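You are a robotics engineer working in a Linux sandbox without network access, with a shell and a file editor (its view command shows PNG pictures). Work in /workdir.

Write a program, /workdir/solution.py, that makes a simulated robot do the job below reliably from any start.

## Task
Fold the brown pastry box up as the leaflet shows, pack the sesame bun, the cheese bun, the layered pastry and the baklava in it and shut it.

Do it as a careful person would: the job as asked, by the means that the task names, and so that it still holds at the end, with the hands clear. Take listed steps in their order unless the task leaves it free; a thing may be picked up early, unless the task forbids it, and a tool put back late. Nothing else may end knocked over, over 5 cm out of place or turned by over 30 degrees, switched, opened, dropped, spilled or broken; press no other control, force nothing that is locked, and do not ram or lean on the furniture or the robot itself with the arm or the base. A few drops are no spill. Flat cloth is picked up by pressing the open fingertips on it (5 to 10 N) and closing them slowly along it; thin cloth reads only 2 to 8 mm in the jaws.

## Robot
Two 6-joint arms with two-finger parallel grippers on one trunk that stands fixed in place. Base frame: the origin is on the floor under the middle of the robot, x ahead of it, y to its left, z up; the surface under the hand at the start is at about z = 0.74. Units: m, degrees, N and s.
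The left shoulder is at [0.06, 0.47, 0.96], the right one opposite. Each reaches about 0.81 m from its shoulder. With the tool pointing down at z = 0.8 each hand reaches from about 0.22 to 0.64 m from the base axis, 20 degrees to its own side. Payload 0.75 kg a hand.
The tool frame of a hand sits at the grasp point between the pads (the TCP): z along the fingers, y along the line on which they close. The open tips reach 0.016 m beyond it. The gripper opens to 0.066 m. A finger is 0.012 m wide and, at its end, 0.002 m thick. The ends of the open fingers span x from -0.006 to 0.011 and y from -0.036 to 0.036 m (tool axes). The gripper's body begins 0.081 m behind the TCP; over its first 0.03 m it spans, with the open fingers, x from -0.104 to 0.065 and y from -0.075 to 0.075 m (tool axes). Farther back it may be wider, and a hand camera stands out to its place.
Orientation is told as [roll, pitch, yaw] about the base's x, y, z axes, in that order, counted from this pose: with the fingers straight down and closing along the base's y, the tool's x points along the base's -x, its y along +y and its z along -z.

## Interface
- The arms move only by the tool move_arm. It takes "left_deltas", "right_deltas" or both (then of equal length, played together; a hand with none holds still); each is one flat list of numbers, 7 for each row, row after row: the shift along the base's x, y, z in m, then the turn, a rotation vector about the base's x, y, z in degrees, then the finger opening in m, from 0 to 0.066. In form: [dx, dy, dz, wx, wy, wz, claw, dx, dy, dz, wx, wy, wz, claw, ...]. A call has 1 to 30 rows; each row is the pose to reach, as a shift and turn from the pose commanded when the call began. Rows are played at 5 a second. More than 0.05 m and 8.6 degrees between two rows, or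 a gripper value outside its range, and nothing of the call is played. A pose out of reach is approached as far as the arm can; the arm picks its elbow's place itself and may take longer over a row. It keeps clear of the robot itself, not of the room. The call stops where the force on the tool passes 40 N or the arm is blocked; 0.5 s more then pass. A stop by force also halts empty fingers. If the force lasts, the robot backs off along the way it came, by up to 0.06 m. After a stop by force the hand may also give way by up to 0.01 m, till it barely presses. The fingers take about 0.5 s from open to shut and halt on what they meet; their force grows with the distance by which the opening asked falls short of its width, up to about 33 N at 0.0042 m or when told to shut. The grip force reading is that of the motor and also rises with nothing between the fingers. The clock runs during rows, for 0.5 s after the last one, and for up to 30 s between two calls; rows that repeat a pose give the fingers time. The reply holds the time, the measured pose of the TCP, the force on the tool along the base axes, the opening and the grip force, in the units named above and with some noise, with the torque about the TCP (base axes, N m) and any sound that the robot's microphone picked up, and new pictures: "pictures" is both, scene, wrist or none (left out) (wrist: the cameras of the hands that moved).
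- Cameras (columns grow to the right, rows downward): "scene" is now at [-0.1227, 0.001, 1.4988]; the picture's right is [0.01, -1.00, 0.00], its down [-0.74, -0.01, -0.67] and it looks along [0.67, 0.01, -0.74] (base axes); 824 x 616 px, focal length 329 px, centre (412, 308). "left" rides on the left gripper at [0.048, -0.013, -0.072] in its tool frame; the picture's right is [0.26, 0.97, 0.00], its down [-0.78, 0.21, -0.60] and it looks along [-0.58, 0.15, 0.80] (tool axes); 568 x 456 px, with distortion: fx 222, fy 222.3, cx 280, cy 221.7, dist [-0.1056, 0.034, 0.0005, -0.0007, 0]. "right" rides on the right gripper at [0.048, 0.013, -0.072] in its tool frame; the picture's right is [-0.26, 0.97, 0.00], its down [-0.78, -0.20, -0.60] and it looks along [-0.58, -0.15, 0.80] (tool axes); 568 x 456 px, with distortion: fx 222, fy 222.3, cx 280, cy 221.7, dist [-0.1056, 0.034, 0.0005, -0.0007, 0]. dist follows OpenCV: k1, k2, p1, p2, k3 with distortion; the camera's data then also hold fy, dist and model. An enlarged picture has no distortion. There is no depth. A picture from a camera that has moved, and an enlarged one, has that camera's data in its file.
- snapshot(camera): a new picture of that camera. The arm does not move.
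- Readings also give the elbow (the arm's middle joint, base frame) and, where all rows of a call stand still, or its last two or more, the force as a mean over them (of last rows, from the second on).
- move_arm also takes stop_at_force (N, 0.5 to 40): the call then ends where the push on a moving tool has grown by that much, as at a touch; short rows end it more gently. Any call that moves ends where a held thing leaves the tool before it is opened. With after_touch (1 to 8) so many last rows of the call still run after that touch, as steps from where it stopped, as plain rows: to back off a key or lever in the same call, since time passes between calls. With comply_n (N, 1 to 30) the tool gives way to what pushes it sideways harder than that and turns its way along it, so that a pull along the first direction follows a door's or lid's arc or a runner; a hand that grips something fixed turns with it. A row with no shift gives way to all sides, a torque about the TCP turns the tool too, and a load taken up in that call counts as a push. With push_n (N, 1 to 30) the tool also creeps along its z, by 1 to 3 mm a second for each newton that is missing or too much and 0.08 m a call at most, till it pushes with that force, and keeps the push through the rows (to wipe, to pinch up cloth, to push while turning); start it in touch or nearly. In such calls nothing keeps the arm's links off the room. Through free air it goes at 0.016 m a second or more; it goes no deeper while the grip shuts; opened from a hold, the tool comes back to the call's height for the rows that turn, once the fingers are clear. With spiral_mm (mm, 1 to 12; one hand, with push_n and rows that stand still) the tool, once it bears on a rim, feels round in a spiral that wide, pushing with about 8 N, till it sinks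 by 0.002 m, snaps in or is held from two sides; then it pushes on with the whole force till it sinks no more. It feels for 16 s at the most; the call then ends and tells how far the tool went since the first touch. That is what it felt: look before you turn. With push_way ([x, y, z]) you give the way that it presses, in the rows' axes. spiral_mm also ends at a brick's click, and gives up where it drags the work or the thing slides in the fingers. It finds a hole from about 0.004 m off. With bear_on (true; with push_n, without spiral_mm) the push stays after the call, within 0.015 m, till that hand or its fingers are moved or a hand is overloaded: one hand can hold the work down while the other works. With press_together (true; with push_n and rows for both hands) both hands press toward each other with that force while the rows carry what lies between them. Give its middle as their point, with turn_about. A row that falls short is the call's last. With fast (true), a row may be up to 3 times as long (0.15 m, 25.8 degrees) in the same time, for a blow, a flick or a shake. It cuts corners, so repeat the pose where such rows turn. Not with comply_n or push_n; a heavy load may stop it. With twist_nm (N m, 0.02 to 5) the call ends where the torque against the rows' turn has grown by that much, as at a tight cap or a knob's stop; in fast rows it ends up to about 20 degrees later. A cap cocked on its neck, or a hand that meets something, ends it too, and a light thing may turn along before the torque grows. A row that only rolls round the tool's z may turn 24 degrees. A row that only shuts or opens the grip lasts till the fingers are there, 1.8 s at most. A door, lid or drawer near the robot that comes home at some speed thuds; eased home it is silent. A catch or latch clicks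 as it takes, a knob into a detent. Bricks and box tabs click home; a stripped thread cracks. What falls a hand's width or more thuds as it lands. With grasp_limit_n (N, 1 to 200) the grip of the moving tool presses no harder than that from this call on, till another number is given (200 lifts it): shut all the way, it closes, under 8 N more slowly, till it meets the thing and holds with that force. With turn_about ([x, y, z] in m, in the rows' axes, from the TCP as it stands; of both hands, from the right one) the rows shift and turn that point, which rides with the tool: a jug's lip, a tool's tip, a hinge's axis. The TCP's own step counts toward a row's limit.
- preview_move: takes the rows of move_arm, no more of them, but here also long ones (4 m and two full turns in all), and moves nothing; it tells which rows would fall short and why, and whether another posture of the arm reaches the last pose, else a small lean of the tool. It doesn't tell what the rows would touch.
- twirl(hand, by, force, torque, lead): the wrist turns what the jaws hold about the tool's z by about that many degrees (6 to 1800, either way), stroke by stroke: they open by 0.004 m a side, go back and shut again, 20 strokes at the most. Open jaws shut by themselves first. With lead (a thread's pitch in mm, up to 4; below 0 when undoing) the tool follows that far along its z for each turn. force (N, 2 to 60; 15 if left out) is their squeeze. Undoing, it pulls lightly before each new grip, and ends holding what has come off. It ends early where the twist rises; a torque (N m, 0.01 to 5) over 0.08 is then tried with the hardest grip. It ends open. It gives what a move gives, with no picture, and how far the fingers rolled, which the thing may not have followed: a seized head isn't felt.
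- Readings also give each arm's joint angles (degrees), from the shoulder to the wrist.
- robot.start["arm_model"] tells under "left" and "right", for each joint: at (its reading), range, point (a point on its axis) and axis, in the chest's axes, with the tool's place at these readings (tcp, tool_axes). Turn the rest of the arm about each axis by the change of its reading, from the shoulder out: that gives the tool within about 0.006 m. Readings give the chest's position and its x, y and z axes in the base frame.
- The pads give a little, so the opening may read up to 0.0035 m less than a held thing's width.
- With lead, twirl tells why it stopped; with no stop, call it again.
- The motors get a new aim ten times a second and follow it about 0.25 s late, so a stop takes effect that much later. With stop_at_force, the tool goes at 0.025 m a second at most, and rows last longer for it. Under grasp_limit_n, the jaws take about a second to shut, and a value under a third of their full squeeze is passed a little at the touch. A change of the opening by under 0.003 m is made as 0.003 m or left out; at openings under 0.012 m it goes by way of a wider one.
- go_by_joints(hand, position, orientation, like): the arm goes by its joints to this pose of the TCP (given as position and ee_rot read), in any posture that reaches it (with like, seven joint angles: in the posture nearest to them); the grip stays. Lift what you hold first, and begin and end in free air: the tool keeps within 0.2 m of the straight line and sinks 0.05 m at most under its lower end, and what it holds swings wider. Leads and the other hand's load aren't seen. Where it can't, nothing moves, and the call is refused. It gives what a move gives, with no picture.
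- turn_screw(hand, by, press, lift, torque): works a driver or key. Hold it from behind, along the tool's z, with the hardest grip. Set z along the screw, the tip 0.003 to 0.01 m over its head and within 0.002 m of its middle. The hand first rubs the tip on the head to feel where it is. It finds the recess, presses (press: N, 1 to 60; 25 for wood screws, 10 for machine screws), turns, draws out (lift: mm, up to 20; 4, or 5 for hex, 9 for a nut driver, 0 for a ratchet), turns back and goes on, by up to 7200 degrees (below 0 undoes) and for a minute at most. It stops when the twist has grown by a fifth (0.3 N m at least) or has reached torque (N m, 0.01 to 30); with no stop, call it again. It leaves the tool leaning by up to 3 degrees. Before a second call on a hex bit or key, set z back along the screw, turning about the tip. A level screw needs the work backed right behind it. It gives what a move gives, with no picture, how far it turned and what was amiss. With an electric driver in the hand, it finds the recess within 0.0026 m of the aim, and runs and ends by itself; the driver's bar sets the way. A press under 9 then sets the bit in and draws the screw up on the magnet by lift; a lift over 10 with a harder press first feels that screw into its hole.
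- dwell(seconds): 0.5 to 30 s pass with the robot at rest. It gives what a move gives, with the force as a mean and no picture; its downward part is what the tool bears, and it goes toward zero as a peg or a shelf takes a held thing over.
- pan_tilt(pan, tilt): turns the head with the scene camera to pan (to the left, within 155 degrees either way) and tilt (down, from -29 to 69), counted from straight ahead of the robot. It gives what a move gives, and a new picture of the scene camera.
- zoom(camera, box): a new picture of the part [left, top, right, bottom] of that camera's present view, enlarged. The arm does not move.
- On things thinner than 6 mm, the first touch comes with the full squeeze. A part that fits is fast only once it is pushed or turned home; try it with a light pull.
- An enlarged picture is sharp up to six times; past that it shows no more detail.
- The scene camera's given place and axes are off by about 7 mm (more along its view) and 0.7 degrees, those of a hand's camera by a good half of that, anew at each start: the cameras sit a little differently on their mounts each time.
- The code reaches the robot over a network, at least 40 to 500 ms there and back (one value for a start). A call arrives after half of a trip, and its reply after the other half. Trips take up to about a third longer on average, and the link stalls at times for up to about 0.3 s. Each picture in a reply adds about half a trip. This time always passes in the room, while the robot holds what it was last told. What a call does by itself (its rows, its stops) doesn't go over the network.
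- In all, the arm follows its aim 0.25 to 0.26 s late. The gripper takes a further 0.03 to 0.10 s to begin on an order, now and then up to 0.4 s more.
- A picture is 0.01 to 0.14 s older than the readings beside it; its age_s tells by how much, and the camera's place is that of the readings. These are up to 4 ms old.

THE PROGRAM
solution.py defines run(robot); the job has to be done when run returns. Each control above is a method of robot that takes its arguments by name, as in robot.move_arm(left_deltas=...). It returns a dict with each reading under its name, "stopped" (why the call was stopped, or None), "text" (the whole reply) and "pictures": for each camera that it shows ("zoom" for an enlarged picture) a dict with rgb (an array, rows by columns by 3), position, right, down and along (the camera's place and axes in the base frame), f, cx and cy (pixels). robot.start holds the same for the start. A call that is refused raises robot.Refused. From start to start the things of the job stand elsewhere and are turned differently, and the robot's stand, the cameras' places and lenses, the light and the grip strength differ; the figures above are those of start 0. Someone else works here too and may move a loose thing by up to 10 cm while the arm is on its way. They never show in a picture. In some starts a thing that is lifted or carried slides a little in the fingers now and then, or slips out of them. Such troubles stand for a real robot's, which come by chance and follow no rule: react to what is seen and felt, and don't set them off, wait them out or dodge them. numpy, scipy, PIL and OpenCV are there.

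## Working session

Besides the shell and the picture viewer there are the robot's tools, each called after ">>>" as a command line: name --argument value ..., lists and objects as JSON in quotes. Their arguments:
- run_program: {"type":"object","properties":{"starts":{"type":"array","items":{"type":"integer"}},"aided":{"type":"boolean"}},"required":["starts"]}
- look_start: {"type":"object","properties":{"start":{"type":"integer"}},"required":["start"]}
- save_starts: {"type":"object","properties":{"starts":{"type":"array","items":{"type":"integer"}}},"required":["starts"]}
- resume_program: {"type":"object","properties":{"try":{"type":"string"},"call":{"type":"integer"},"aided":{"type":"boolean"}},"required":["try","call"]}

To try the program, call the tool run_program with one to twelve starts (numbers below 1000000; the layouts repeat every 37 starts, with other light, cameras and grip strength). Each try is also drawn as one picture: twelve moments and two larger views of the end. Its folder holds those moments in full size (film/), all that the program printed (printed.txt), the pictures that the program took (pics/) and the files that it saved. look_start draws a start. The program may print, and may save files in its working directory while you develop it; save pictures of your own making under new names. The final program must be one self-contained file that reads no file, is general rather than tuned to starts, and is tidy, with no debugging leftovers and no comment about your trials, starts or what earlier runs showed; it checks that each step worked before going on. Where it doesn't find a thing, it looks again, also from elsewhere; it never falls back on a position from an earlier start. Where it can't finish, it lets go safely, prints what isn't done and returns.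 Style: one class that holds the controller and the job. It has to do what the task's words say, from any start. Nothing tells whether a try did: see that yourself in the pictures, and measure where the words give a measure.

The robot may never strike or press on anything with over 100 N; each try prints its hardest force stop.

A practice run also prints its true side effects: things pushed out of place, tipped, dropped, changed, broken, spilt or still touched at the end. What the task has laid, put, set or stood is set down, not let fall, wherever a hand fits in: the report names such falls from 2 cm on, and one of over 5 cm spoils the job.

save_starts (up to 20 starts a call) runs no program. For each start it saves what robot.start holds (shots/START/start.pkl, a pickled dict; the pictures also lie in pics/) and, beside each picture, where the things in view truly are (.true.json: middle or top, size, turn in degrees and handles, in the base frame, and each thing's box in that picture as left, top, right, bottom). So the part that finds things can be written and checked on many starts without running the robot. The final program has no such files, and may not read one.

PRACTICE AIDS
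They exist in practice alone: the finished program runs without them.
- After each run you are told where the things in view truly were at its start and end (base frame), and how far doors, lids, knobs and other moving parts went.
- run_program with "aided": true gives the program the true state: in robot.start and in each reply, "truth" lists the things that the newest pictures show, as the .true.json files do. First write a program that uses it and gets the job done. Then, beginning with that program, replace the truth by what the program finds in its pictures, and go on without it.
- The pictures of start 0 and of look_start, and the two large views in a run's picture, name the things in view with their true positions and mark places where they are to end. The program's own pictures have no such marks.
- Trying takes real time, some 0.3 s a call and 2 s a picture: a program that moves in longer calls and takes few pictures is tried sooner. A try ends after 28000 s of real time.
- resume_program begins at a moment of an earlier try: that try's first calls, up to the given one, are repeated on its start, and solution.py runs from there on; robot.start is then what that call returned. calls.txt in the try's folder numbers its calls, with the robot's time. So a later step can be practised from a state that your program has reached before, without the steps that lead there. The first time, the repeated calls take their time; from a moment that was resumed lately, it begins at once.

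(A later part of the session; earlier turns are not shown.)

```bash
cd /workdir; ls; wc -l src/*.py
```

```text
__pycache__
an1.py
an2.py
cam.py
dry.py
ed.py
err007.pkl
ex
hm.py
lg.sh
lg2.sh
lg3.sh
lib0.py
lib1.py
m.png
mk.py
mk.sh
mk2.py
mont.py
pics
pv.py
rp.py
runs
shots
solution.py
src
src_old1
src_v072
src_v074
st1.py
start0
study.pkl
summ.py
t1.py
t10.py
t11.py
t12.py
t13.py
t14.py
t15.py
t16.py
t17.py
t18.py
t19.py
t2.py
t20.py
t21.py
t22.py
t23.py
t24.py
t25.py
t26.py
t27.py
t28.py
t29.py
t3.py
t30.py
t31.py
t32.py
t33.py
t34.py
t35.py
t36.py
t37.py
t38.py
t39.py
t4.py
t40.py
t41.py
t42.py
t43.py
t44.py
t45.py
t46.py
t5.py
t6.py
t7.py
t8.py
t9.py
vis.py
  539 src/a_math.py
   90 src/b_pastry.py
  421 src/c_ctrl.py
  638 src/d_job.py
   87 src/dev.py
 1775 total
```

```bash
cd /workdir; cat src/d_job.py | head -420
```

```text
    # ------------------------------------------------------------ holding and sliding the box

    def hover(self, hand, p, R, gap, finger=0, watch=False):
        """Brings the tip to p from above; with watch, only if the box is still where it was."""
        height = self.clear_height(hand)
        if self.hands[hand].p[2] < height - 0.005:
            self.lift(hand)
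        self.steer_finger(hand, finger)
        above = vec(p[0], p[1], max(p[2], height))
        self.travel({hand: dict(p=above, R=self.eased(hand, above, R, gap), gap=gap)})
        if watch:
            self.confirm_box()
        self.move({hand: dict(p=p, R=self.eased(hand, p, R, gap))})
        if np.linalg.norm(self.miss(hand)) > 0.01:
            raise Setback(f"the {hand} hand has met something on its way down")

    def confirm_box(self):
        before = self.box
        self.look()
        if apart(before, self.box) > 0.008:
            raise Setback("the box has been moved")

    def press_down(self, hand, x, y, R, force, gap=0.0, height=CARD):
        """Sets the fingertips on the card and leaves them pressing."""
        self.steer_finger(hand, 0)
        spot = self.at(x, y, height + self.tip_clearance(hand, R))
        self.hover(hand, spot + 0.014 * Z, R, gap, watch=True)
        self.move({hand: [dict(p=spot), dict(push=-force / 2 * Z), dict(push=-force * Z)]}, step=0.005)

    def crowding(self, place, spare):
        """How deep the box at (x, y, yaw), with further points that need room, would reach into other things."""
        points = apply(flat_pose(*place), np.vstack([card_points(np.eye(4), self.folds)[::2], *spare]))
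        return np.maximum(0.012 - room_at(self.room, points), 0).max()

    def station(self, xs, ys, spare=()):
        """The free place that is nearest to the first x and y; the others are their bounds."""
        places = [vec(x, y, 0) for x in np.arange(xs[1], xs[2] + 0.001, 0.005) for y in np.arange(ys[1], ys[2] + 0.001, 0.005)]
        return min(places, key=lambda place: 8 * self.crowding(place, spare) + np.hypot(place[0] - xs[0], place[1] - ys[0]))

    def route(self, goal):
        """Motions of the box step by step to a goal, on a way bent round what is in between."""
        start = place_of(self.box)
        shares = np.linspace(0, 1, 3 + int(apart(self.box, flat_pose(*goal)) / 0.025))[1:, None]
        routes = [(start + (goal - start) * shares + vec(x, y, 0) * np.sin(np.pi * shares), np.hypot(x, y))
                  for x in (0, -0.03, 0.03) for y in (0, -0.02, 0.02, 0.04)]
        places = min(routes, key=lambda route: np.mean([self.crowding(place, ()) for place in route[0]]) + route[1] / 40)[0]
        return [flat_pose(*place) @ np.linalg.inv(self.box) for place in places]

    def dragging_spot(self, hand, goal):
        """Where and how a fingertip presses on the flat blank to drag it; None if the arm does not reach that far."""
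        y = 0.18 if hand == LEFT else -0.168
        x = np.clip(0.36 - self.at(0, y)[0], -0.04, 0.055)
        ends = [self.at(x, y), apply(flat_pose(*goal), vec(x, y, 0))]
        try:
            return x, y, self.reaching(hand, ends, 45 if hand == LEFT else 20)
        except Setback:
            return None

    def drag(self, goal, force=9):
        """It takes both hands to turn the flat blank; the left one alone can only draw it nearer."""
        start = place_of(self.box)
        goal = start + (goal - start) * min(1, 0.11 / apart(self.box, flat_pose(*goal)))
        spots = {hand: spot for hand in MIRROR for spot in [self.dragging_spot(hand, goal)] if spot}
        if len(spots) < 2:
            goal[2] = start[2]
        paths = {}
        for hand, spot in spots.items():
            self.press_down(hand, *spot, force)
        for hand in spots:
            first = self.hands[hand].p
            track = [first] + [first + CREEP * (apply(motion, first) - first) for motion in self.route(goal)]
            paths[hand] = [dict(p=b, push=force * (0.45 * unit(b - a) - Z)) for a, b in zip(track, track[1:])]
            paths[hand].append(dict(push=-force * Z))
        self.move(paths, step=0.04)
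        self.box = flat_pose(*goal)
        self.lift(*spots)

    def grip_wall(self, p, R, force=20):
        self.hover(LEFT, p, R, 0.026, watch=True)
        self.move({LEFT: dict(gap=0.0)}, hold=5, grasp_limit_n=force)

    def release_wall(self):
        self.move({LEFT: [dict(push=NONE), dict(gap=0.026), {}]}, hold=1)
        self.park(LEFT)

    def lead(self, goal):
        """Slides the box by one of its standing sides."""
        self.park(RIGHT)
        e, state = -1 if self.folds[SIDE[-1]] > 75 and self.box[0, 3] > 0.44 else 1, self.hands[LEFT]
        spot = self.at(e * (SIDE_X + 0.04 * cos_sin(self.folds[SIDE[e]])[0]), 0, 0.04)
        self.grip_wall(spot, self.eased(LEFT, spot, self.leaning(0, 0, 90), 0))
        self.move({LEFT: [dict(p=apply(motion, state.p), R=motion[:3, :3] @ state.R) for motion in self.route(goal)]},
                  step=0.015, twist=4, hold=2)
        self.box = flat_pose(*goal)
        self.release_wall()

    def bring_to(self, goal, slack=0.012):
        """Slides the box to a place unless it is there already."""
        for _ in range(7):
            if apart(self.box, flat_pose(*goal)) < slack:
                return
            if self.folds[SIDE[1]] > 75:
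                self.lead(goal)
            else:
                self.drag(goal)
            self.look()
        if apart(self.box, flat_pose(*goal)) > 2 * slack:
            raise Setback("the box does not slide to where it is needed")

    def hold_floor(self):
        """Presses on the floor between the raised sides, with the left hand leaning away from the right one."""
        if not self.pressing(LEFT) or np.linalg.norm(self.in_box(self.tip(LEFT)) - vec(0, 0.026, 0)) > 0.011:
            self.press_down(LEFT, 0, 0.026, self.leaning(10, 22, 90), 18)
            self.look()

    def until(self, done, action, tries, trouble):
        """Repeats an action, which ends with a look at its outcome, until it is done."""
        for _ in range(tries):
            if done():
                return
            try:
                action()
            except Setback as setback:
                print(f"Starting over, as {setback}.")
                self.let_go()
                self.take_stock()
        if not done():
            raise Setback(trouble)

    def take_stock(self):
        """Looks at the box after a step was broken off, with the creases in question that were being folded."""
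        if self.room is not None:
            self.look(*self.questions)

    def check(self, *hands):
        """Parks the hands and looks at the creases that are being folded."""
        self.park(*hands)
        self.look(*self.questions)

    # ------------------------------------------------------------ sides and ears

    def tipped(self, p, R, hinge, out, tilt):
        """A grip that is given in the box's frame, once the floor is tipped about one of its creases."""
        turned = turn(tilt * np.cross(Z, out))
        return dict(p=self.at(*(hinge + turned @ (p - hinge))), R=self.box[:3, :3] @ turned @ R)

    def crease_by_tipping(self, panel, hinge, out, spot, lean, R):
        """The right hand keeps a flat panel on the table while the left one tips the floor up by the far side."""
        self.park(LEFT)
        self.press_down(RIGHT, *spot, self.leaning(*lean, -90), 20)
        self.look()
        grip = vec(SIDE_X + 0.04 * cos_sin(self.folds[SIDE[1]])[0], 0.05, 0.04), R
        self.grip_wall(**self.tipped(*grip, hinge, out, 0))
        self.move({LEFT: [self.tipped(*grip, hinge - 0.002 * out, out, tilt) for tilt in range(5, 51, 5)]}, hold=20)
        self.move({LEFT: [self.tipped(*grip, hinge, out, tilt) for tilt in range(45, 19, -5)]})
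        self.move({RIGHT: [dict(push=NONE), dict(p=self.hands[RIGHT].p - 0.08 * self.hands[RIGHT].R[:, 2])]})
        self.move({LEFT: [self.tipped(*grip, hinge, out, tilt) for tilt in (15, 10, 6, 3, 0)]})
        self.release_wall()
        self.folds[panel] = 20
        self.check(RIGHT)

    def pry(self, e, y, force):
        """Pushes one open finger against the edge of a low side and lifts the edge by friction."""
        R, inward, length = self.leaning(e * 8, 0, 90), self.way(-e, 0), 0.0535
        finger, rest = -int(np.sign(R[:, 1] @ inward)), max(self.folds[SIDE[e]], 0)
        self.steer_finger(LEFT, finger)
        c0, s0 = cos_sin(rest)
        below = min(length * s0, 0.012)
        down = -5 * Z if below < 0.012 else NONE
        edge = self.at(e * (SIDE_X + length * c0 - 0.14 * below), y, length * s0 - below + self.tip_clearance(LEFT, R))
        self.hover(LEFT, edge - inward * 0.01 + 0.014 * Z, R, FULL_GAP, finger)
        holding = self.hands[RIGHT].push
        self.move({LEFT: [dict(p=edge - inward * 0.01), dict(push=down), dict(p=edge),
                          dict(push=inward * force / 2 + down), dict(push=inward * force + 0.8 * down)],
                   RIGHT: [{}, {}, {}, dict(push=holding - inward * force / 4), dict(push=holding - inward * force / 2)]},
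                  step=0.005)
        start = self.tip(LEFT)
        arc = [dict(p=start, push=force * inward)]
        for k, (c, s) in enumerate(zip(*cos_sin(np.linspace(rest, min(rest + 40, 55), 9)[1:]))):
            arc.append(dict(p=start + length * ((c0 - c) * inward + (s - s0) * Z), push=np.interp(k, (3, 7), (force, 6)) * inward))
        self.move({LEFT: arc, RIGHT: [{}] * 6 + [dict(push=holding)]}, hold=1)
        if self.miss(LEFT) @ inward < 0.009:
            return True
        self.move({LEFT: [dict(push=NONE), dict(p=edge - inward * 0.012 + 0.05 * Z)]})
        self.lift(LEFT)
        self.look(angles_of(SIDE[e], 0, 45), hands=[LEFT])
        return False

    def behind(self, hinge, out, radius, angle, force=2.0):
        """A fingertip behind a panel that it pushes over, round a crease of the floor."""
        c, s = cos_sin(angle)
        along, normal = c * out + s * Z, c * Z - s * out
        return dict(p=self.at(*(hinge + along * radius + (Z - normal) * CARD / 2)), push=force * self.way(*normal))

    def raise_side(self, e):
        """Folds a side nearly flat onto the floor, since the crease gives back two fifths of it."""
        self.questions = angles_of(SIDE[e], 0, 114), angles_of(EAR[e, 1], -69, 30), angles_of(EAR[e, -1], -69, 30)
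        if e > 0:
            self.bring_to(self.station((0.355, 0.33, 0.37), (0.17, 0.16, 0.205), [vec(0.16, 0, 0)]))
        else:
            self.bring_to(self.station((0.4, 0.385, 0.41), (0.165, 0.15, 0.185)), 0.008)
        if e < 0 and self.folds[SIDE[e]] < 14:
            return self.crease_by_tipping(SIDE[e], -SIDE_X * X, -X, (-0.107, -0.05), (-4, -30), self.leaning(0, 0, -90, False))
        self.park(LEFT)
        x, y, lean = (-0.018, -0.04, (0, -32)) if e > 0 else (0.018, -0.075, (-5, -32))
        self.press_down(RIGHT, x, y, self.reaching(RIGHT, [self.at(x, y)], 0, lean, 0.586), 22)
        self.look()
        hinge, out, rest = vec(e * SIDE_X, 0.005, 0), e * X, self.folds[SIDE[e]]
        if rest > 45:
            R = self.leaning(e * 8, 0, 90)
            spot = hinge + out * (WALL * max(cos_sin(rest)[0], 0.2) + 0.014) + Z * max(0.006, 0.044 * cos_sin(rest - 25)[1])
            self.hover(LEFT, self.at(*spot), R, 0.06, int(np.sign(R[:, 1] @ self.way(*out))))
        elif not any(self.pry(e, hinge[1], np.interp(self.folds[SIDE[e]], (12, 20), (force, 6))) for force in (16, 18, 18, 18)):
            raise Setback("the side could not be lifted")
        path = [dict(self.behind(hinge + 0.02 * share * Y, out, 0.044, angle), gap=0.06 - 0.04 * share)
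                for angle in np.linspace(max(rest, 52), 136, 10) for share in [np.interp(angle, (55, 110), (0, 1))]]
        hinge = hinge + 0.02 * Y
        path += [self.behind(hinge, out, 0.044, angle, force) for angle, force in ((143, 6), (150, 10), (150, 10), (157, 13), (163, 16))]
        self.move({LEFT: path}, hold=22)
        self.move({LEFT: [self.behind(hinge, out, 0.046, angle, 0) for angle in (150, 135, 120, 105, 90, 78)]})
        self.folds[[SIDE[e], EAR[e, 1], EAR[e, -1]]] = 94, -40, -40
        self.check(LEFT, RIGHT)

    def raise_sides(self):
        for e in (1, -1):
            self.until(lambda: self.folds[SIDE[e]] > 86, lambda: self.raise_side(e), 6, "a side does not stay up")

    def on_panel(self, panel, angles, point, along, normal):
        """Tip and tool for jaws that straddle a panel at a point, all given in the flat blank."""
        T = panel_poses(self.box, with_angles(self.folds, angles))[panel]
        return dict(p=apply(T, point), R=T[:3, :3] @ tool_axes(along, normal))

    def on_ear(self, e, f, angle, side=94):
        """Jaws that straddle an ear from above; the hand's camera swings round the far side."""
        c, s = cos_sin(np.interp(angle, (60, 100), (24, 0)) if f < 0 else 0)
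        return self.on_panel(EAR[e, f], {EAR[e, f]: angle, SIDE[e]: side}, vec(e * 0.118, f * 0.125, 0), vec(-e * c, f * s, 0), -f * Z)

    def fold_ear(self, e, f):
        self.questions = angles_of(SIDE[e], 69, 108), angles_of(EAR[e, f], -69, 114)
        if not self.pressing(RIGHT):
            self.bring_to(self.station((0.395, 0.355, 0.4), (0.175, 0.17, 0.215), [vec(0.13, 0, 0)]), 0.018)
            self.park(LEFT)
            self.press_down(RIGHT, 0, -0.19, self.leaning(0, -28, -90), 16, 0.05)
            self.look()
        rest, top = self.folds[EAR[e, f]], 158 if f > 0 else 154
        start = max(rest, -15)
        grip, spot = self.on_ear(e, f, start), self.on_ear(e, f, rest, self.folds[SIDE[e]])["p"]
        self.hover(LEFT, spot + 0.04 * Z, grip["R"], 0.045)
        self.move({LEFT: [dict(p=spot), dict(p=grip["p"], gap=0.0)]}, step=0.015, hold=4, grasp_limit_n=12)
        self.move({LEFT: [self.on_ear(e, f, angle) for angle in np.linspace(start, top, 23)[1:]]}, twist=8.2, hold=12)
        back = [self.on_ear(e, f, angle) for angle in np.linspace(top, 0.56 * top, 10)[1:]]
        self.move({LEFT: back + [dict(gap=0.02), {}, dict(p=back[-1]["p"] + 0.07 * Z)]}, twist=8.2)
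        self.folds[EAR[e, f]] = 0.56 * top
        self.check(LEFT)

    def fold_ears(self):
        for e, f in ((1, 1), (-1, 1), (1, -1), (-1, -1)):
            self.until(lambda: self.folds[EAR[e, f]] > 76, lambda: self.fold_ear(e, f), 4, "an ear does not stay in")
        self.park(RIGHT)

    # ------------------------------------------------------------ front wall

    def across_front(self, outward, sideways=0):
        """Tool that closes across the front wall, leaning out from the wall and along it."""
        return self.box[:3, :3] @ turn(outward * X) @ turn(sideways * Y) @ self.leaning(0, 0, 0, False)

    def crease_front_wall(self):
        self.questions = [front_angles(np.arange(0, 60, 1.5), ((0, 0), (5, 5)))]
        self.bring_to(self.station((0.35, 0.335, 0.36), (0.145, 0.125, 0.165)), 0.014)
        self.crease_by_tipping(FRONT, -END_Y * Y, -Y, (-0.015, -0.118), (0, -30), self.leaning(0, 30, 90, False))

    def roll_pose(self, front, over, lean, reach):
        """One fingertip on the inner wall near its end, the other behind the front wall."""
        top = min(0.8 * over, 90)
        folds = with_angles(self.folds, {FRONT: front, TOP: top, INNER: over - top})
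        p, (c, s) = apply(panel_poses(np.eye(4), folds)[INNER], vec(0, -0.152 - reach, -CARD / 2)), cos_sin(over)
        slack = np.interp(over, (135, 165), (0.008, 0.001))
        gap = (p[1] + END_Y + CARD / 2 + slack) / cos_sin(lean)[0] if over > 100 else 1.6 * (p[2] - 0.012)
        push = self.way(0, c, -s) * np.interp(over, (20, 60, 140, 165), (0, 4, 4, 0))
        return dict(p=self.at(*p), R=self.across_front(lean, np.interp(lean, (0, 30), (-32, 0))), gap=min(gap, 0.064), push=push)

    def roll_inner_wall(self):
        """Raises the front wall, rolls the inner wall over the ears and squeezes the two together."""
        self.questions = [front_angles(range(15, 97, 3), [(top, inner) for top in (5, 30, 55, 75, 90) for inner in range(5, 110, 10)])]
        self.bring_to(self.station((0.35, 0.335, 0.36), (0.145, 0.125, 0.165)), 0.016)
        self.hold_floor()
        front = self.folds[FRONT] - np.interp(self.folds[FRONT], (20, 55), (12, 0))
        over = np.clip(self.folds[TOP] + self.folds[INNER] - 12, 12, 90)
        first = over, np.interp(over, (12, 90), (35, 40)), 0.042
        start = self.roll_pose(front, *first)
        self.hover(RIGHT, start["p"] + self.way(0, -1, over / 60) * 0.018, start["R"], start["gap"], 1)
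        self.move({RIGHT: [self.roll_pose(angle, *first) for angle in (*np.arange(front + 4, 84, 8), 88)]}, step=0.015)
        stages = ((35, 35, 0.043), (55, 34, 0.043), (75, 32, 0.043), (90, 26, 0.042), (105, 18, 0.042), (120, 10, 0.042),
                  (135, 5, 0.042), (150, 2, 0.042), (160, 0, 0.041), (170, 0, 0.038), (180, 0, 0.034))
        path = [self.roll_pose(90, *stage) for stage in stages if stage[0] > over + 5 for _ in range(1 + (stage[0] >= 120))]
        self.move({RIGHT: path}, step=0.01, twist=6, grasp_limit_n=200)
        self.move({RIGHT: dict(gap=0.004)}, hold=5)
        if self.gap(RIGHT) < 0.012:
            self.draw_down(RIGHT, 6)
            self.folds[[FRONT, TOP, INNER]] = 90, 78, 101
        held = self.hands[RIGHT].p
        self.move({RIGHT: [dict(push=NONE), dict(gap=0.014, p=held + self.way(0, 0.003)), {}, {},
                           dict(gap=0.05, p=held + self.way(0, 0.022, 0.006)), {}]})
        self.lift(RIGHT)
        self.check(LEFT, RIGHT)

    def draw_down(self, hand, force):
        """Light jaws slide down the rolled wall and take the inner wall along, tabs first."""
        self.move({hand: dict(gap=0.004)}, hold=3, grasp_limit_n=force)
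        low = vec(*self.hands[hand].p[:2], TABLE + 0.012)
        self.move({hand: dict(p=low, push=-force * Z)}, step=0.003, hold=2)

    def seat_tabs(self, force):
        """Presses on the wall's top, which drives the tabs home and squares it."""
        if force:
            self.grip_wall(self.at(0, -0.088, 0.026), self.across_front(0), force)
            self.draw_down(LEFT, force)
            self.release_wall()
        self.press_down(RIGHT, 0, -0.082, self.leaning(0, -30, -90), 15, 0.06, height=WALL + CARD)
        self.move({RIGHT: [dict(push=-force * Z) for force in (20, 20, 24, 24, 28)]}, hold=5)
        self.check(RIGHT)
        self.locked = self.clicks >= 2

    def front_is_rolled(self):
        return self.folds[FRONT] > 82 and self.folds[TOP] + self.folds[INNER] > 160

    def build_front_wall(self):
        forces = iter((0, 6, 10, 15))
        self.until(lambda: self.folds[FRONT] > 15, self.crease_front_wall, 4, "the front wall does not take a crease")
        self.until(self.front_is_rolled, self.roll_inner_wall, 4, "the inner wall does not stay rolled over")
        self.until(lambda: self.locked, lambda: self.seat_tabs(next(forces)), 4, "the tabs do not click into their slots")
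        self.folds[[FRONT, TOP, INNER, *SIDE.values()]] = 90

    # ------------------------------------------------------------ back wall and lid

    def rise(self):
        return self.folds[BACK] + self.folds[LID]

    def on_front_wall(self, tilt):
        """Jaws across the rolled wall, with the tray tipped about its back edge."""
        grip = self.tipped(vec(0, -0.088, 0.03), self.leaning(0, 0, 0, False), END_Y * Y, Y, tilt)
        return dict(grip, p=grip["p"] + min(tilt / 5000, 0.003) * Z)

    def crease_back_wall(self):
        """Tips the empty tray against the flat lid, so that the lid stands off the table afterwards."""
        self.questions = [lid_angles(0, 45)]
        self.bring_to(self.station((0.35, 0.335, 0.37), (0.15, 0.135, 0.17)), 0.02)
        self.grip_wall(**self.on_front_wall(0))
        self.move({LEFT: [self.on_front_wall(tilt) for tilt in range(5, 66, 5)]}, hold=8)
        self.move({LEFT: [self.on_front_wall(tilt) for tilt in (*range(60, 5, -5), 7, 4, 2, 0)]})
        self.release_wall()
        self.folds[BACK] = 17
        self.check()

    def hold_front_wall(self):
        if not self.pressing(RIGHT):
            self.bring_to(self.station((0.35, 0.335, 0.37), (0.14, 0.13, 0.16)), 0.024)
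            self.press_down(RIGHT, 0, -0.087, self.leaning(0, -47, -90), 16, 0.06, height=WALL + CARD)
            self.look()

    def behind_lid(self, rise, reach, lean):
        """A fingertip on the outer face of the lid, with the back wall as far up as it goes before the lid bends."""
        back = min(rise, np.interp(rise, (0, 20, 100), (0, 12, 90)))
        T = panel_poses(self.box, with_angles(self.folds, {BACK: back, LID: rise - back}))[LID]
        return dict(p=apply(T, vec(0, LID_START + reach, -CARD / 2)), R=self.leaning(0, lean, 0))

    def raise_lid(self):
        """Gets a finger under the lid and pushes it up until the back wall stands."""
        self.questions = [lid_angles(0, 100)]
        self.hold_front_wall()
        rest = np.clip(self.rise() - 5, 6, 30)
        start = self.behind_lid(rest, 0.245, 30)
        self.hover(LEFT, start["p"], start["R"], FULL_GAP, 1)
        stages = ((rest + 2, 0.215, 30), (rest + 14, 0.205, 30), (48, 0.195, 30), (58, 0.18, 25), (72, 0.165, 12),
                  (86, 0.16, 0), (100, 0.16, 0), (115, 0.165, 0), (126, 0.165, 0))
        rising = [self.behind_lid(*stage) for stage in stages]
        self.move({LEFT: rising}, hold=12)
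        self.move({LEFT: rising[:2:-1]})
        self.move({LEFT: dict(p=self.hands[LEFT].p - 0.085 * self.hands[LEFT].R[:, 2])})
        self.folds[[BACK, LID]] = 37, 15
        self.check(LEFT)

    def against(self, panel, angles, y, R, off=0.0):
        """The edges of both fingertips on the outer face of the lid or the flap."""
        T = panel_poses(self.box, with_angles(self.folds, angles))[panel]
        return dict(p=apply(T, vec(0, y, -CARD / 2 - off - TIP_HALF_WIDTH * abs(R[:, 0] @ T[:3, 2]))), R=R)

    def on_lid(self, back, lid, reach, lean=15, off=0.0):
        return self.against(LID, {BACK: back, LID: lid}, LID_START + reach, self.leaning(0, lean, 90), off)

    def get_behind_lid(self):
        """Brings the left hand behind the raised lid; gives its way from there, on which the back wall stands up first."""
        back, lid = self.folds[[BACK, LID]]
        start = self.on_lid(back, lid, 0.15, 60, 0.02)
        self.hover(LEFT, start["p"] - 0.075 * start["R"][:, 2], start["R"], 0.04)
        stages = [(back, lid, 0.13, 60), (45, 25, 0.1, 50), (58, 28, 0.07, 40), (68, 28, 0.04, 32), (80, 30, 0.025, 25),
                  (90, 32, 0.025, 20), (90, 32, 0.025, 20), (90, 45, 0.03), (90, 52, 0.05), (90, 60, 0.09)]
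        return [start] + [self.on_lid(*stage) for stage in stages if stage[0] >= back]

    def crease_lid(self):
        """Folds the lid well over the tray, so that it stays about upright afterwards."""
        self.questions = [lid_angles(30, 110)]
        self.hold_front_wall()
        path = self.get_behind_lid() + [self.on_lid(90, 65, 0.11)]
        self.move({LEFT: path}, step=0.02, hold=12)
        self.move({LEFT: path[::-1]})
        self.folds[[BACK, LID]] = 44, 32
        self.check(LEFT)

    def raise_back_wall(self):
        self.until(lambda: self.rise() > 10, self.crease_back_wall, 3, "the back wall does not take a crease")
        self.until(lambda: self.rise() > 42, self.raise_lid, 4, "the back wall does not come up")
        self.until(lambda: self.rise() > 64, self.crease_lid, 3, "the back wall does not stay up")

    def on_wing(self, e, angle, slant, back=0.0):
        """Jaws that straddle a wing from above, slanted away from the lid."""
        c, s = cos_sin(slant)
        along, point = vec(-e * s, -c, 0), vec(e * (LID_X + np.interp(slant, (20, 45), (0.028, 0.035))), 0.285, 0)
        return self.on_panel(WING[e], {WING[e]: angle}, point - along * back, along, -e * Z)
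```

```bash
cd /workdir; sed -n 420,640p src/d_job.py
```

```text
        return self.on_panel(WING[e], {WING[e]: angle}, point - along * back, along, -e * Z)

    def fold_wing(self, e):
        """A first, steep grip folds the wing most of the way; only a slanted one can take it nearly flat."""
        self.questions = lid_angles(max(self.rise() - 20, 0), self.rise() + 20), angles_of(WING[e], -12, 114), angles_of(FLAP, -60, 30)
        self.hold_front_wall()
        rest = self.folds[WING[e]]
        slant, top, force = (20, 136, 20) if rest < 55 else (45, 162, 200)
        self.hover(LEFT, **self.on_wing(e, rest, slant, 0.042), gap=0.04 if rest < 55 else 0.03)
        self.move({LEFT: [self.on_wing(e, rest, slant), dict(gap=0.0)]}, step=0.02, hold=4, grasp_limit_n=force)
        self.move({LEFT: [self.on_wing(e, angle, slant) for angle in np.linspace(rest, top, 18)[1:]]}, twist=8.2, hold=12)
        sprung = 0.555 * top
        back = [self.on_wing(e, angle, slant) for angle in np.linspace(top, sprung, 10)[1:]]
        self.move({LEFT: back + [dict(gap=0.016), {}, self.on_wing(e, sprung, slant, 0.045)]}, twist=8.2)
        self.folds[WING[e]] = sprung
        self.check(LEFT)

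    def fold_wings(self):
        for e in (-1, 1):
            self.until(lambda: self.folds[WING[e]] > 87, lambda: self.fold_wing(e), 6, "a wing does not stay folded")

    def on_flap(self, angle, back=0.0):
        """Jaws that straddle the flap from its edge; they lower the lid as they turn, to spare the wrist."""
        lowered = {panel: np.interp(angle, (60, 120), (self.folds[panel], low)) for panel, low in ((BACK, 28), (LID, 8))}
        return self.on_panel(FLAP, {FLAP: angle, **lowered}, vec(0, LID_END + 0.026 + back, 0), -Y, -Z)

    def bend_flap(self):
        self.questions = lid_angles(15, 85), angles_of(FLAP, -60, 114)
        self.hold_front_wall()
        rest = min(self.folds[FLAP], 70)
        self.hover(LEFT, **self.on_flap(rest, 0.04), gap=0.04)
        self.move({LEFT: [self.on_flap(rest), dict(gap=0.0)]}, step=0.02, hold=4, grasp_limit_n=200)
        self.move({LEFT: [self.on_flap(angle) for angle in np.linspace(rest, 146, 24)[1:]]}, twist=8.2, hold=12)
        back = [self.on_flap(angle) for angle in np.linspace(146, 80, 9)[1:]]
        self.move({LEFT: back + [dict(gap=0.03), {}, self.on_flap(80, 0.04)]}, twist=8.2)
        self.folds[[FLAP, BACK]] = 82, 28
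        self.check(LEFT)

    def fold_flap(self):
        self.until(lambda: self.folds[FLAP] > 70, self.bend_flap, 4, "the flap does not stay folded")
        self.park(RIGHT)

    # ------------------------------------------------------------ packing

    def lies_in_box(self, pastry):
        return np.abs(self.in_box(vec(*pastry.xy, TABLE))[:2]).max() < SIDE_X - 0.012

    def count_pastries(self):
        """Finds the pastries: first in and beside the box, then farther off, then with the right hand's camera."""
        def add(view, middle, span):
            for pastry in find_pastries(view, middle, span):
                same = [other for other in found if other.kind is pastry.kind or np.linalg.norm(other.xy - pastry.xy) < 0.035]
                if len(same) < 1 + (pastry.kind is BUN) and all(np.linalg.norm(other.xy - pastry.xy) > 0.035 for other in found):
                    found.append(pastry)

        found, areas = [], [(self.at(0, 0), 0.075), (vec(0.42, -0.22), 0.24), (vec(0.42, 0.05), 0.24), (vec(0.65, -0.2), 0.24)]
        for middle, span in areas:
            if len(found) < 4:
                add(self.area_view(middle, span), middle, span)
        for middle in (self.at(0, -0.02), self.at(0, -0.18), vec(0.3, -0.15), vec(0.3, -0.3), vec(0.48, -0.25)):
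            if len(found) < 4:
                spot = vec(*middle[:2], TABLE + 0.14)
                self.travel({RIGHT: dict(p=spot, R=self.reaching(RIGHT, [spot], -90, (0, -15)), gap=FULL_GAP)}, hold=2)
                add(self.hand_view(RIGHT), middle, 0.09)
        return found

    def free_place(self, pastry, packed):
        """The pastry's own place in the box or, if another has come to lie there, the roomiest one."""
        def room(xy):
            sizes = [(other.kind.width + pastry.kind.width, other.kind.length + pastry.kind.length) for other in packed]
            return min([(np.abs(self.in_box(vec(*other.xy, TABLE))[:2] - xy) - np.array(size) / 2).max()
                        for other, size in zip(packed, sizes)] + [0.008])

        own = [xy for kind, xy in PLACES_IN_BOX if kind is pastry.kind]
        limit = vec(0.057, 0.068) - vec(pastry.kind.width, pastry.kind.length) / 2
        grid = [limit * (x, y) for x in np.linspace(-1, 1, 9) for y in np.linspace(-1, 1, 13)]
        return max(own + grid, key=lambda xy: room(xy) - 0.05 * min(np.linalg.norm(xy - spot) for spot in own))

    def carry_path(self, pastry, place, R, swing, tip_by):
        """Waypoints from a grasp to the place in the box: low over the table, and high only over the wall."""
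        start, end = vec(*pastry.xy, TABLE + 0.012), self.at(*place, 0.013 + 0.03 * abs(np.sin(np.radians(tip_by))))
        axis = unit(np.cross(Z, shoulder(RIGHT) - start))
        near = np.abs(self.in_box(start)[:2]).max() < 0.16
        before = self.at(place[0] / 2, -0.15, 0.056 + 0.026 * near)
        path = [dict(p=start + (before[2] - start[2]) * Z * up, R=turn(tip_by * axis) @ turn(swing * Z) @ R) for up in (0, 1)]
        path += [dict(p=before + (path[1]["p"] - before) * left, R=turn(tip_by * left * axis) @ turn(swing * left * Z) @ R)
                 for left in np.linspace(1, 0, 9)[1:]]
        return path + [dict(p=vec(*p[:2], TABLE + 0.082), R=R) for p in (before, end)] + [dict(p=end, R=R)]

    def plan_carry(self, pastry, place):
        """Of the ways that the arm can go, the one that tips the pastry and turns the joints least."""
        options, spot = [], self.at(*place, 0.013)
        for facing in (90, -90):
            for lean in (0, 8, 16, 24):
                R = self.reaching(RIGHT, [spot, spot + 0.07 * Z], facing, (0, -lean), 0.592)
                for swing in (pastry.yaw - yaw_of(self.box)) % 180 + np.arange(-360, 360, 180):
                    for tip_by in (0, 7, -7, 14, -14, 21, 28):
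                        path = self.carry_path(pastry, place, R, swing, tip_by)
                        postures = [self.posture(RIGHT, row["p"], row["R"], 0.05) for row in path]
                        if any(q is None for q in postures) or min(-row["R"][2, 2] for row in path) < cos_sin(33)[0]:
                            continue
                        steps = np.degrees(np.abs(np.diff(postures, axis=0)))
                        if steps.max() < 60 and np.abs(postures)[:, 5].max() < np.radians(165) and all(
                                clear_of_platform(row["p"], row["R"]) and wrist_reach(RIGHT, row["p"], row["R"]) < 0.594 for row in path):
                            options.append((abs(tip_by) + steps.sum() / 100 + lean / 10, R, swing, tip_by))
                            break
        if not options:
            raise Setback(f"the {pastry.kind.name} is out of reach")
        return min(options, key=lambda option: option[0])[1:]

    def look_down_on(self, pastry, grasp, height):
        """The pastry as the hand's camera sees it from above the grasp."""
        self.move({RIGHT: dict(p=grasp["p"] + height * Z, R=grasp["R"])}, hold=2)
        self.settle(RIGHT)
        for seen in find_pastries(self.hand_view(RIGHT), pastry.xy, 0.02):
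            if seen.kind is pastry.kind:
                return seen
        raise Setback(f"the {pastry.kind.name} is no longer where it was")

    def pack_one(self, pastry, place):
        R, swing, tip_by = self.plan_carry(pastry, place)
        grasp = self.carry_path(pastry, place, R, swing, tip_by)[0]
        self.hover(RIGHT, grasp["p"] + 0.088 * Z, grasp["R"], FULL_GAP)
        for height in (0.075, 0.04):
            seen = self.look_down_on(pastry, grasp, height)
            pastry, swing = seen, swing + (seen.yaw - pastry.yaw + 90) % 180 - 90
            grasp, *path, end = self.carry_path(pastry, place, R, swing, tip_by)
        self.move({RIGHT: [dict(grasp, p=grasp["p"] + 0.035 * Z), grasp]}, step=0.012, hold=1)
        self.move({RIGHT: dict(gap=0.0)}, hold=6, grasp_limit_n=2.5)
        if self.gap(RIGHT) < 0.6 * pastry.kind.width:
            raise Setback(f"the jaws missed the {pastry.kind.name}")
        self.move({RIGHT: path}, carrying=True, hold=1)
        self.settle(RIGHT)
        if self.gap(RIGHT) < 0.5 * pastry.kind.width:
            raise Setback(f"the {pastry.kind.name} has slipped out")
        self.move({RIGHT: end}, step=0.015, hold=2, carrying=True)
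        self.move({RIGHT: dict(gap=pastry.kind.width + 0.006)}, hold=2)
        self.move({RIGHT: dict(p=end["p"] + 0.08 * Z)}, step=0.02)

    def pack_next(self):
        """Packs the next pastry in the task's order: the redder bun has the sesame."""
        self.bring_to(self.station((0.35, 0.33, 0.36), (0.1, 0.08, 0.115)), 0.01)
        self.check(LEFT, RIGHT)
        pastries = self.count_pastries()
        self.packed = [pastry for pastry in pastries if self.lies_in_box(pastry)]
        waiting = [pastry for pastry in pastries if not self.lies_in_box(pastry)]
        if waiting:
            pastry = min(waiting, key=lambda p: (-p.kind.width, -p.redness))
            self.pack_one(pastry, self.free_place(pastry, self.packed))
        elif len(pastries) < 4:
            raise Setback("a pastry is not in sight")

    def pack(self):
        self.questions = [lid_angles(max(self.rise() - 12, 0), self.rise() + 12)]
        self.until(lambda: len(self.packed) == 4, self.pack_next, 14, "not all four pastries are in the box")

    # ------------------------------------------------------------ shutting

    def before_flap(self, lid, angle, reach=0.034, off=0.0):
        return self.against(FLAP, {BACK: 90, LID: lid, FLAP: angle}, LID_END + reach, self.leaning(0, -50, -90), off)

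    def close_lid(self):
        """The left hand stands the back wall up and lowers the lid; the right one stops the tray, then tucks the flap in."""
        self.questions = [lid_angles(15, 186)]
        self.bring_to(self.station((0.35, 0.33, 0.36), (0.1, 0.08, 0.115)), 0.02)
        self.hover(RIGHT, self.at(0, -0.108, 0.03), self.leaning(0, -50, -90), 0.05, watch=True)
        self.move({RIGHT: dict(p=self.at(0, -0.0975, 0.03))}, hold=1)
        self.move({LEFT: self.get_behind_lid() + [self.on_lid(90, 68, 0.12)]}, step=0.02, hold=1)
        self.expect_lid_to_yield()
        self.settle(LEFT)
        self.move({LEFT: {}}, hold=1)
        self.folds[[BACK, LID]] = 85, 73
        self.look(lid_angles(140, 172))
        self.move({RIGHT: [dict(p=self.at(0, -0.115, 0.035)), dict(p=self.at(0, -0.125, 0.08)), self.before_flap(68, 78, off=0.008)]},
                  step=0.02, hold=1)
        self.settle(RIGHT)
        self.move({RIGHT: [self.before_flap(68, angle) for angle in (80, 90, 100, 110, 120)]}, step=0.008, hold=1)
        self.move({LEFT: [self.on_lid(90, angle, 0.12) for angle in (72, 76, 80)],
                   RIGHT: [self.before_flap(72, 120), self.before_flap(76, 120, 0.027)]}, step=0.005, hold=1)
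        self.move({RIGHT: [dict(p=self.at(0, -0.11, 0.075)), dict(p=self.at(0, -0.15, 0.12))]})
        self.move({LEFT: [self.on_lid(90, angle, 0.15) for angle in (85, 90)]}, step=0.005, hold=2)
        self.expect_lid_to_yield()
        self.move({LEFT: [self.on_lid(90, 91, 0.15), dict(push=-5 * Z), dict(push=-10 * Z)]}, step=0.005, hold=6)
        self.move({LEFT: [dict(push=NONE), self.on_lid(90, 82, 0.15)]}, step=0.003, hold=2)
        self.folds[[BACK, LID, FLAP]] = 90, 91, 90
        self.check(LEFT, RIGHT)

    def expect_lid_to_yield(self):
        if self.miss(LEFT)[2] > 0.012:
            raise Setback("the lid has landed on a wall")

    def shut(self):
        self.until(lambda: self.rise() > 175, self.close_lid, 5, "the lid does not stay shut")

    # ------------------------------------------------------------ the job

    def get_ready(self):
        self.until(lambda: self.room is not None, self.calibrate, 3, "the flat box could not be measured")

    def steps(self):
        return (("finding the box", self.get_ready), ("raising the sides", self.raise_sides), ("folding the ears in", self.fold_ears),
                ("building the front wall", self.build_front_wall), ("raising the back wall", self.raise_back_wall),
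                ("folding the wings", self.fold_wings), ("folding the flap", self.fold_flap),
                ("packing the pastries", self.pack), ("shutting the lid", self.shut))

    def run(self):
        steps = self.steps()
        for k, (_, step) in enumerate(steps):
            try:
                step()
            except Setback as setback:
                self.let_go()
                print(f"Stopped, as {setback}. Not done: {', '.join(name for name, _ in steps[k:])}.")
                return
        print("The box is folded, packed and shut.")


def run(robot):
    PastryBoxJob(robot).run()
```

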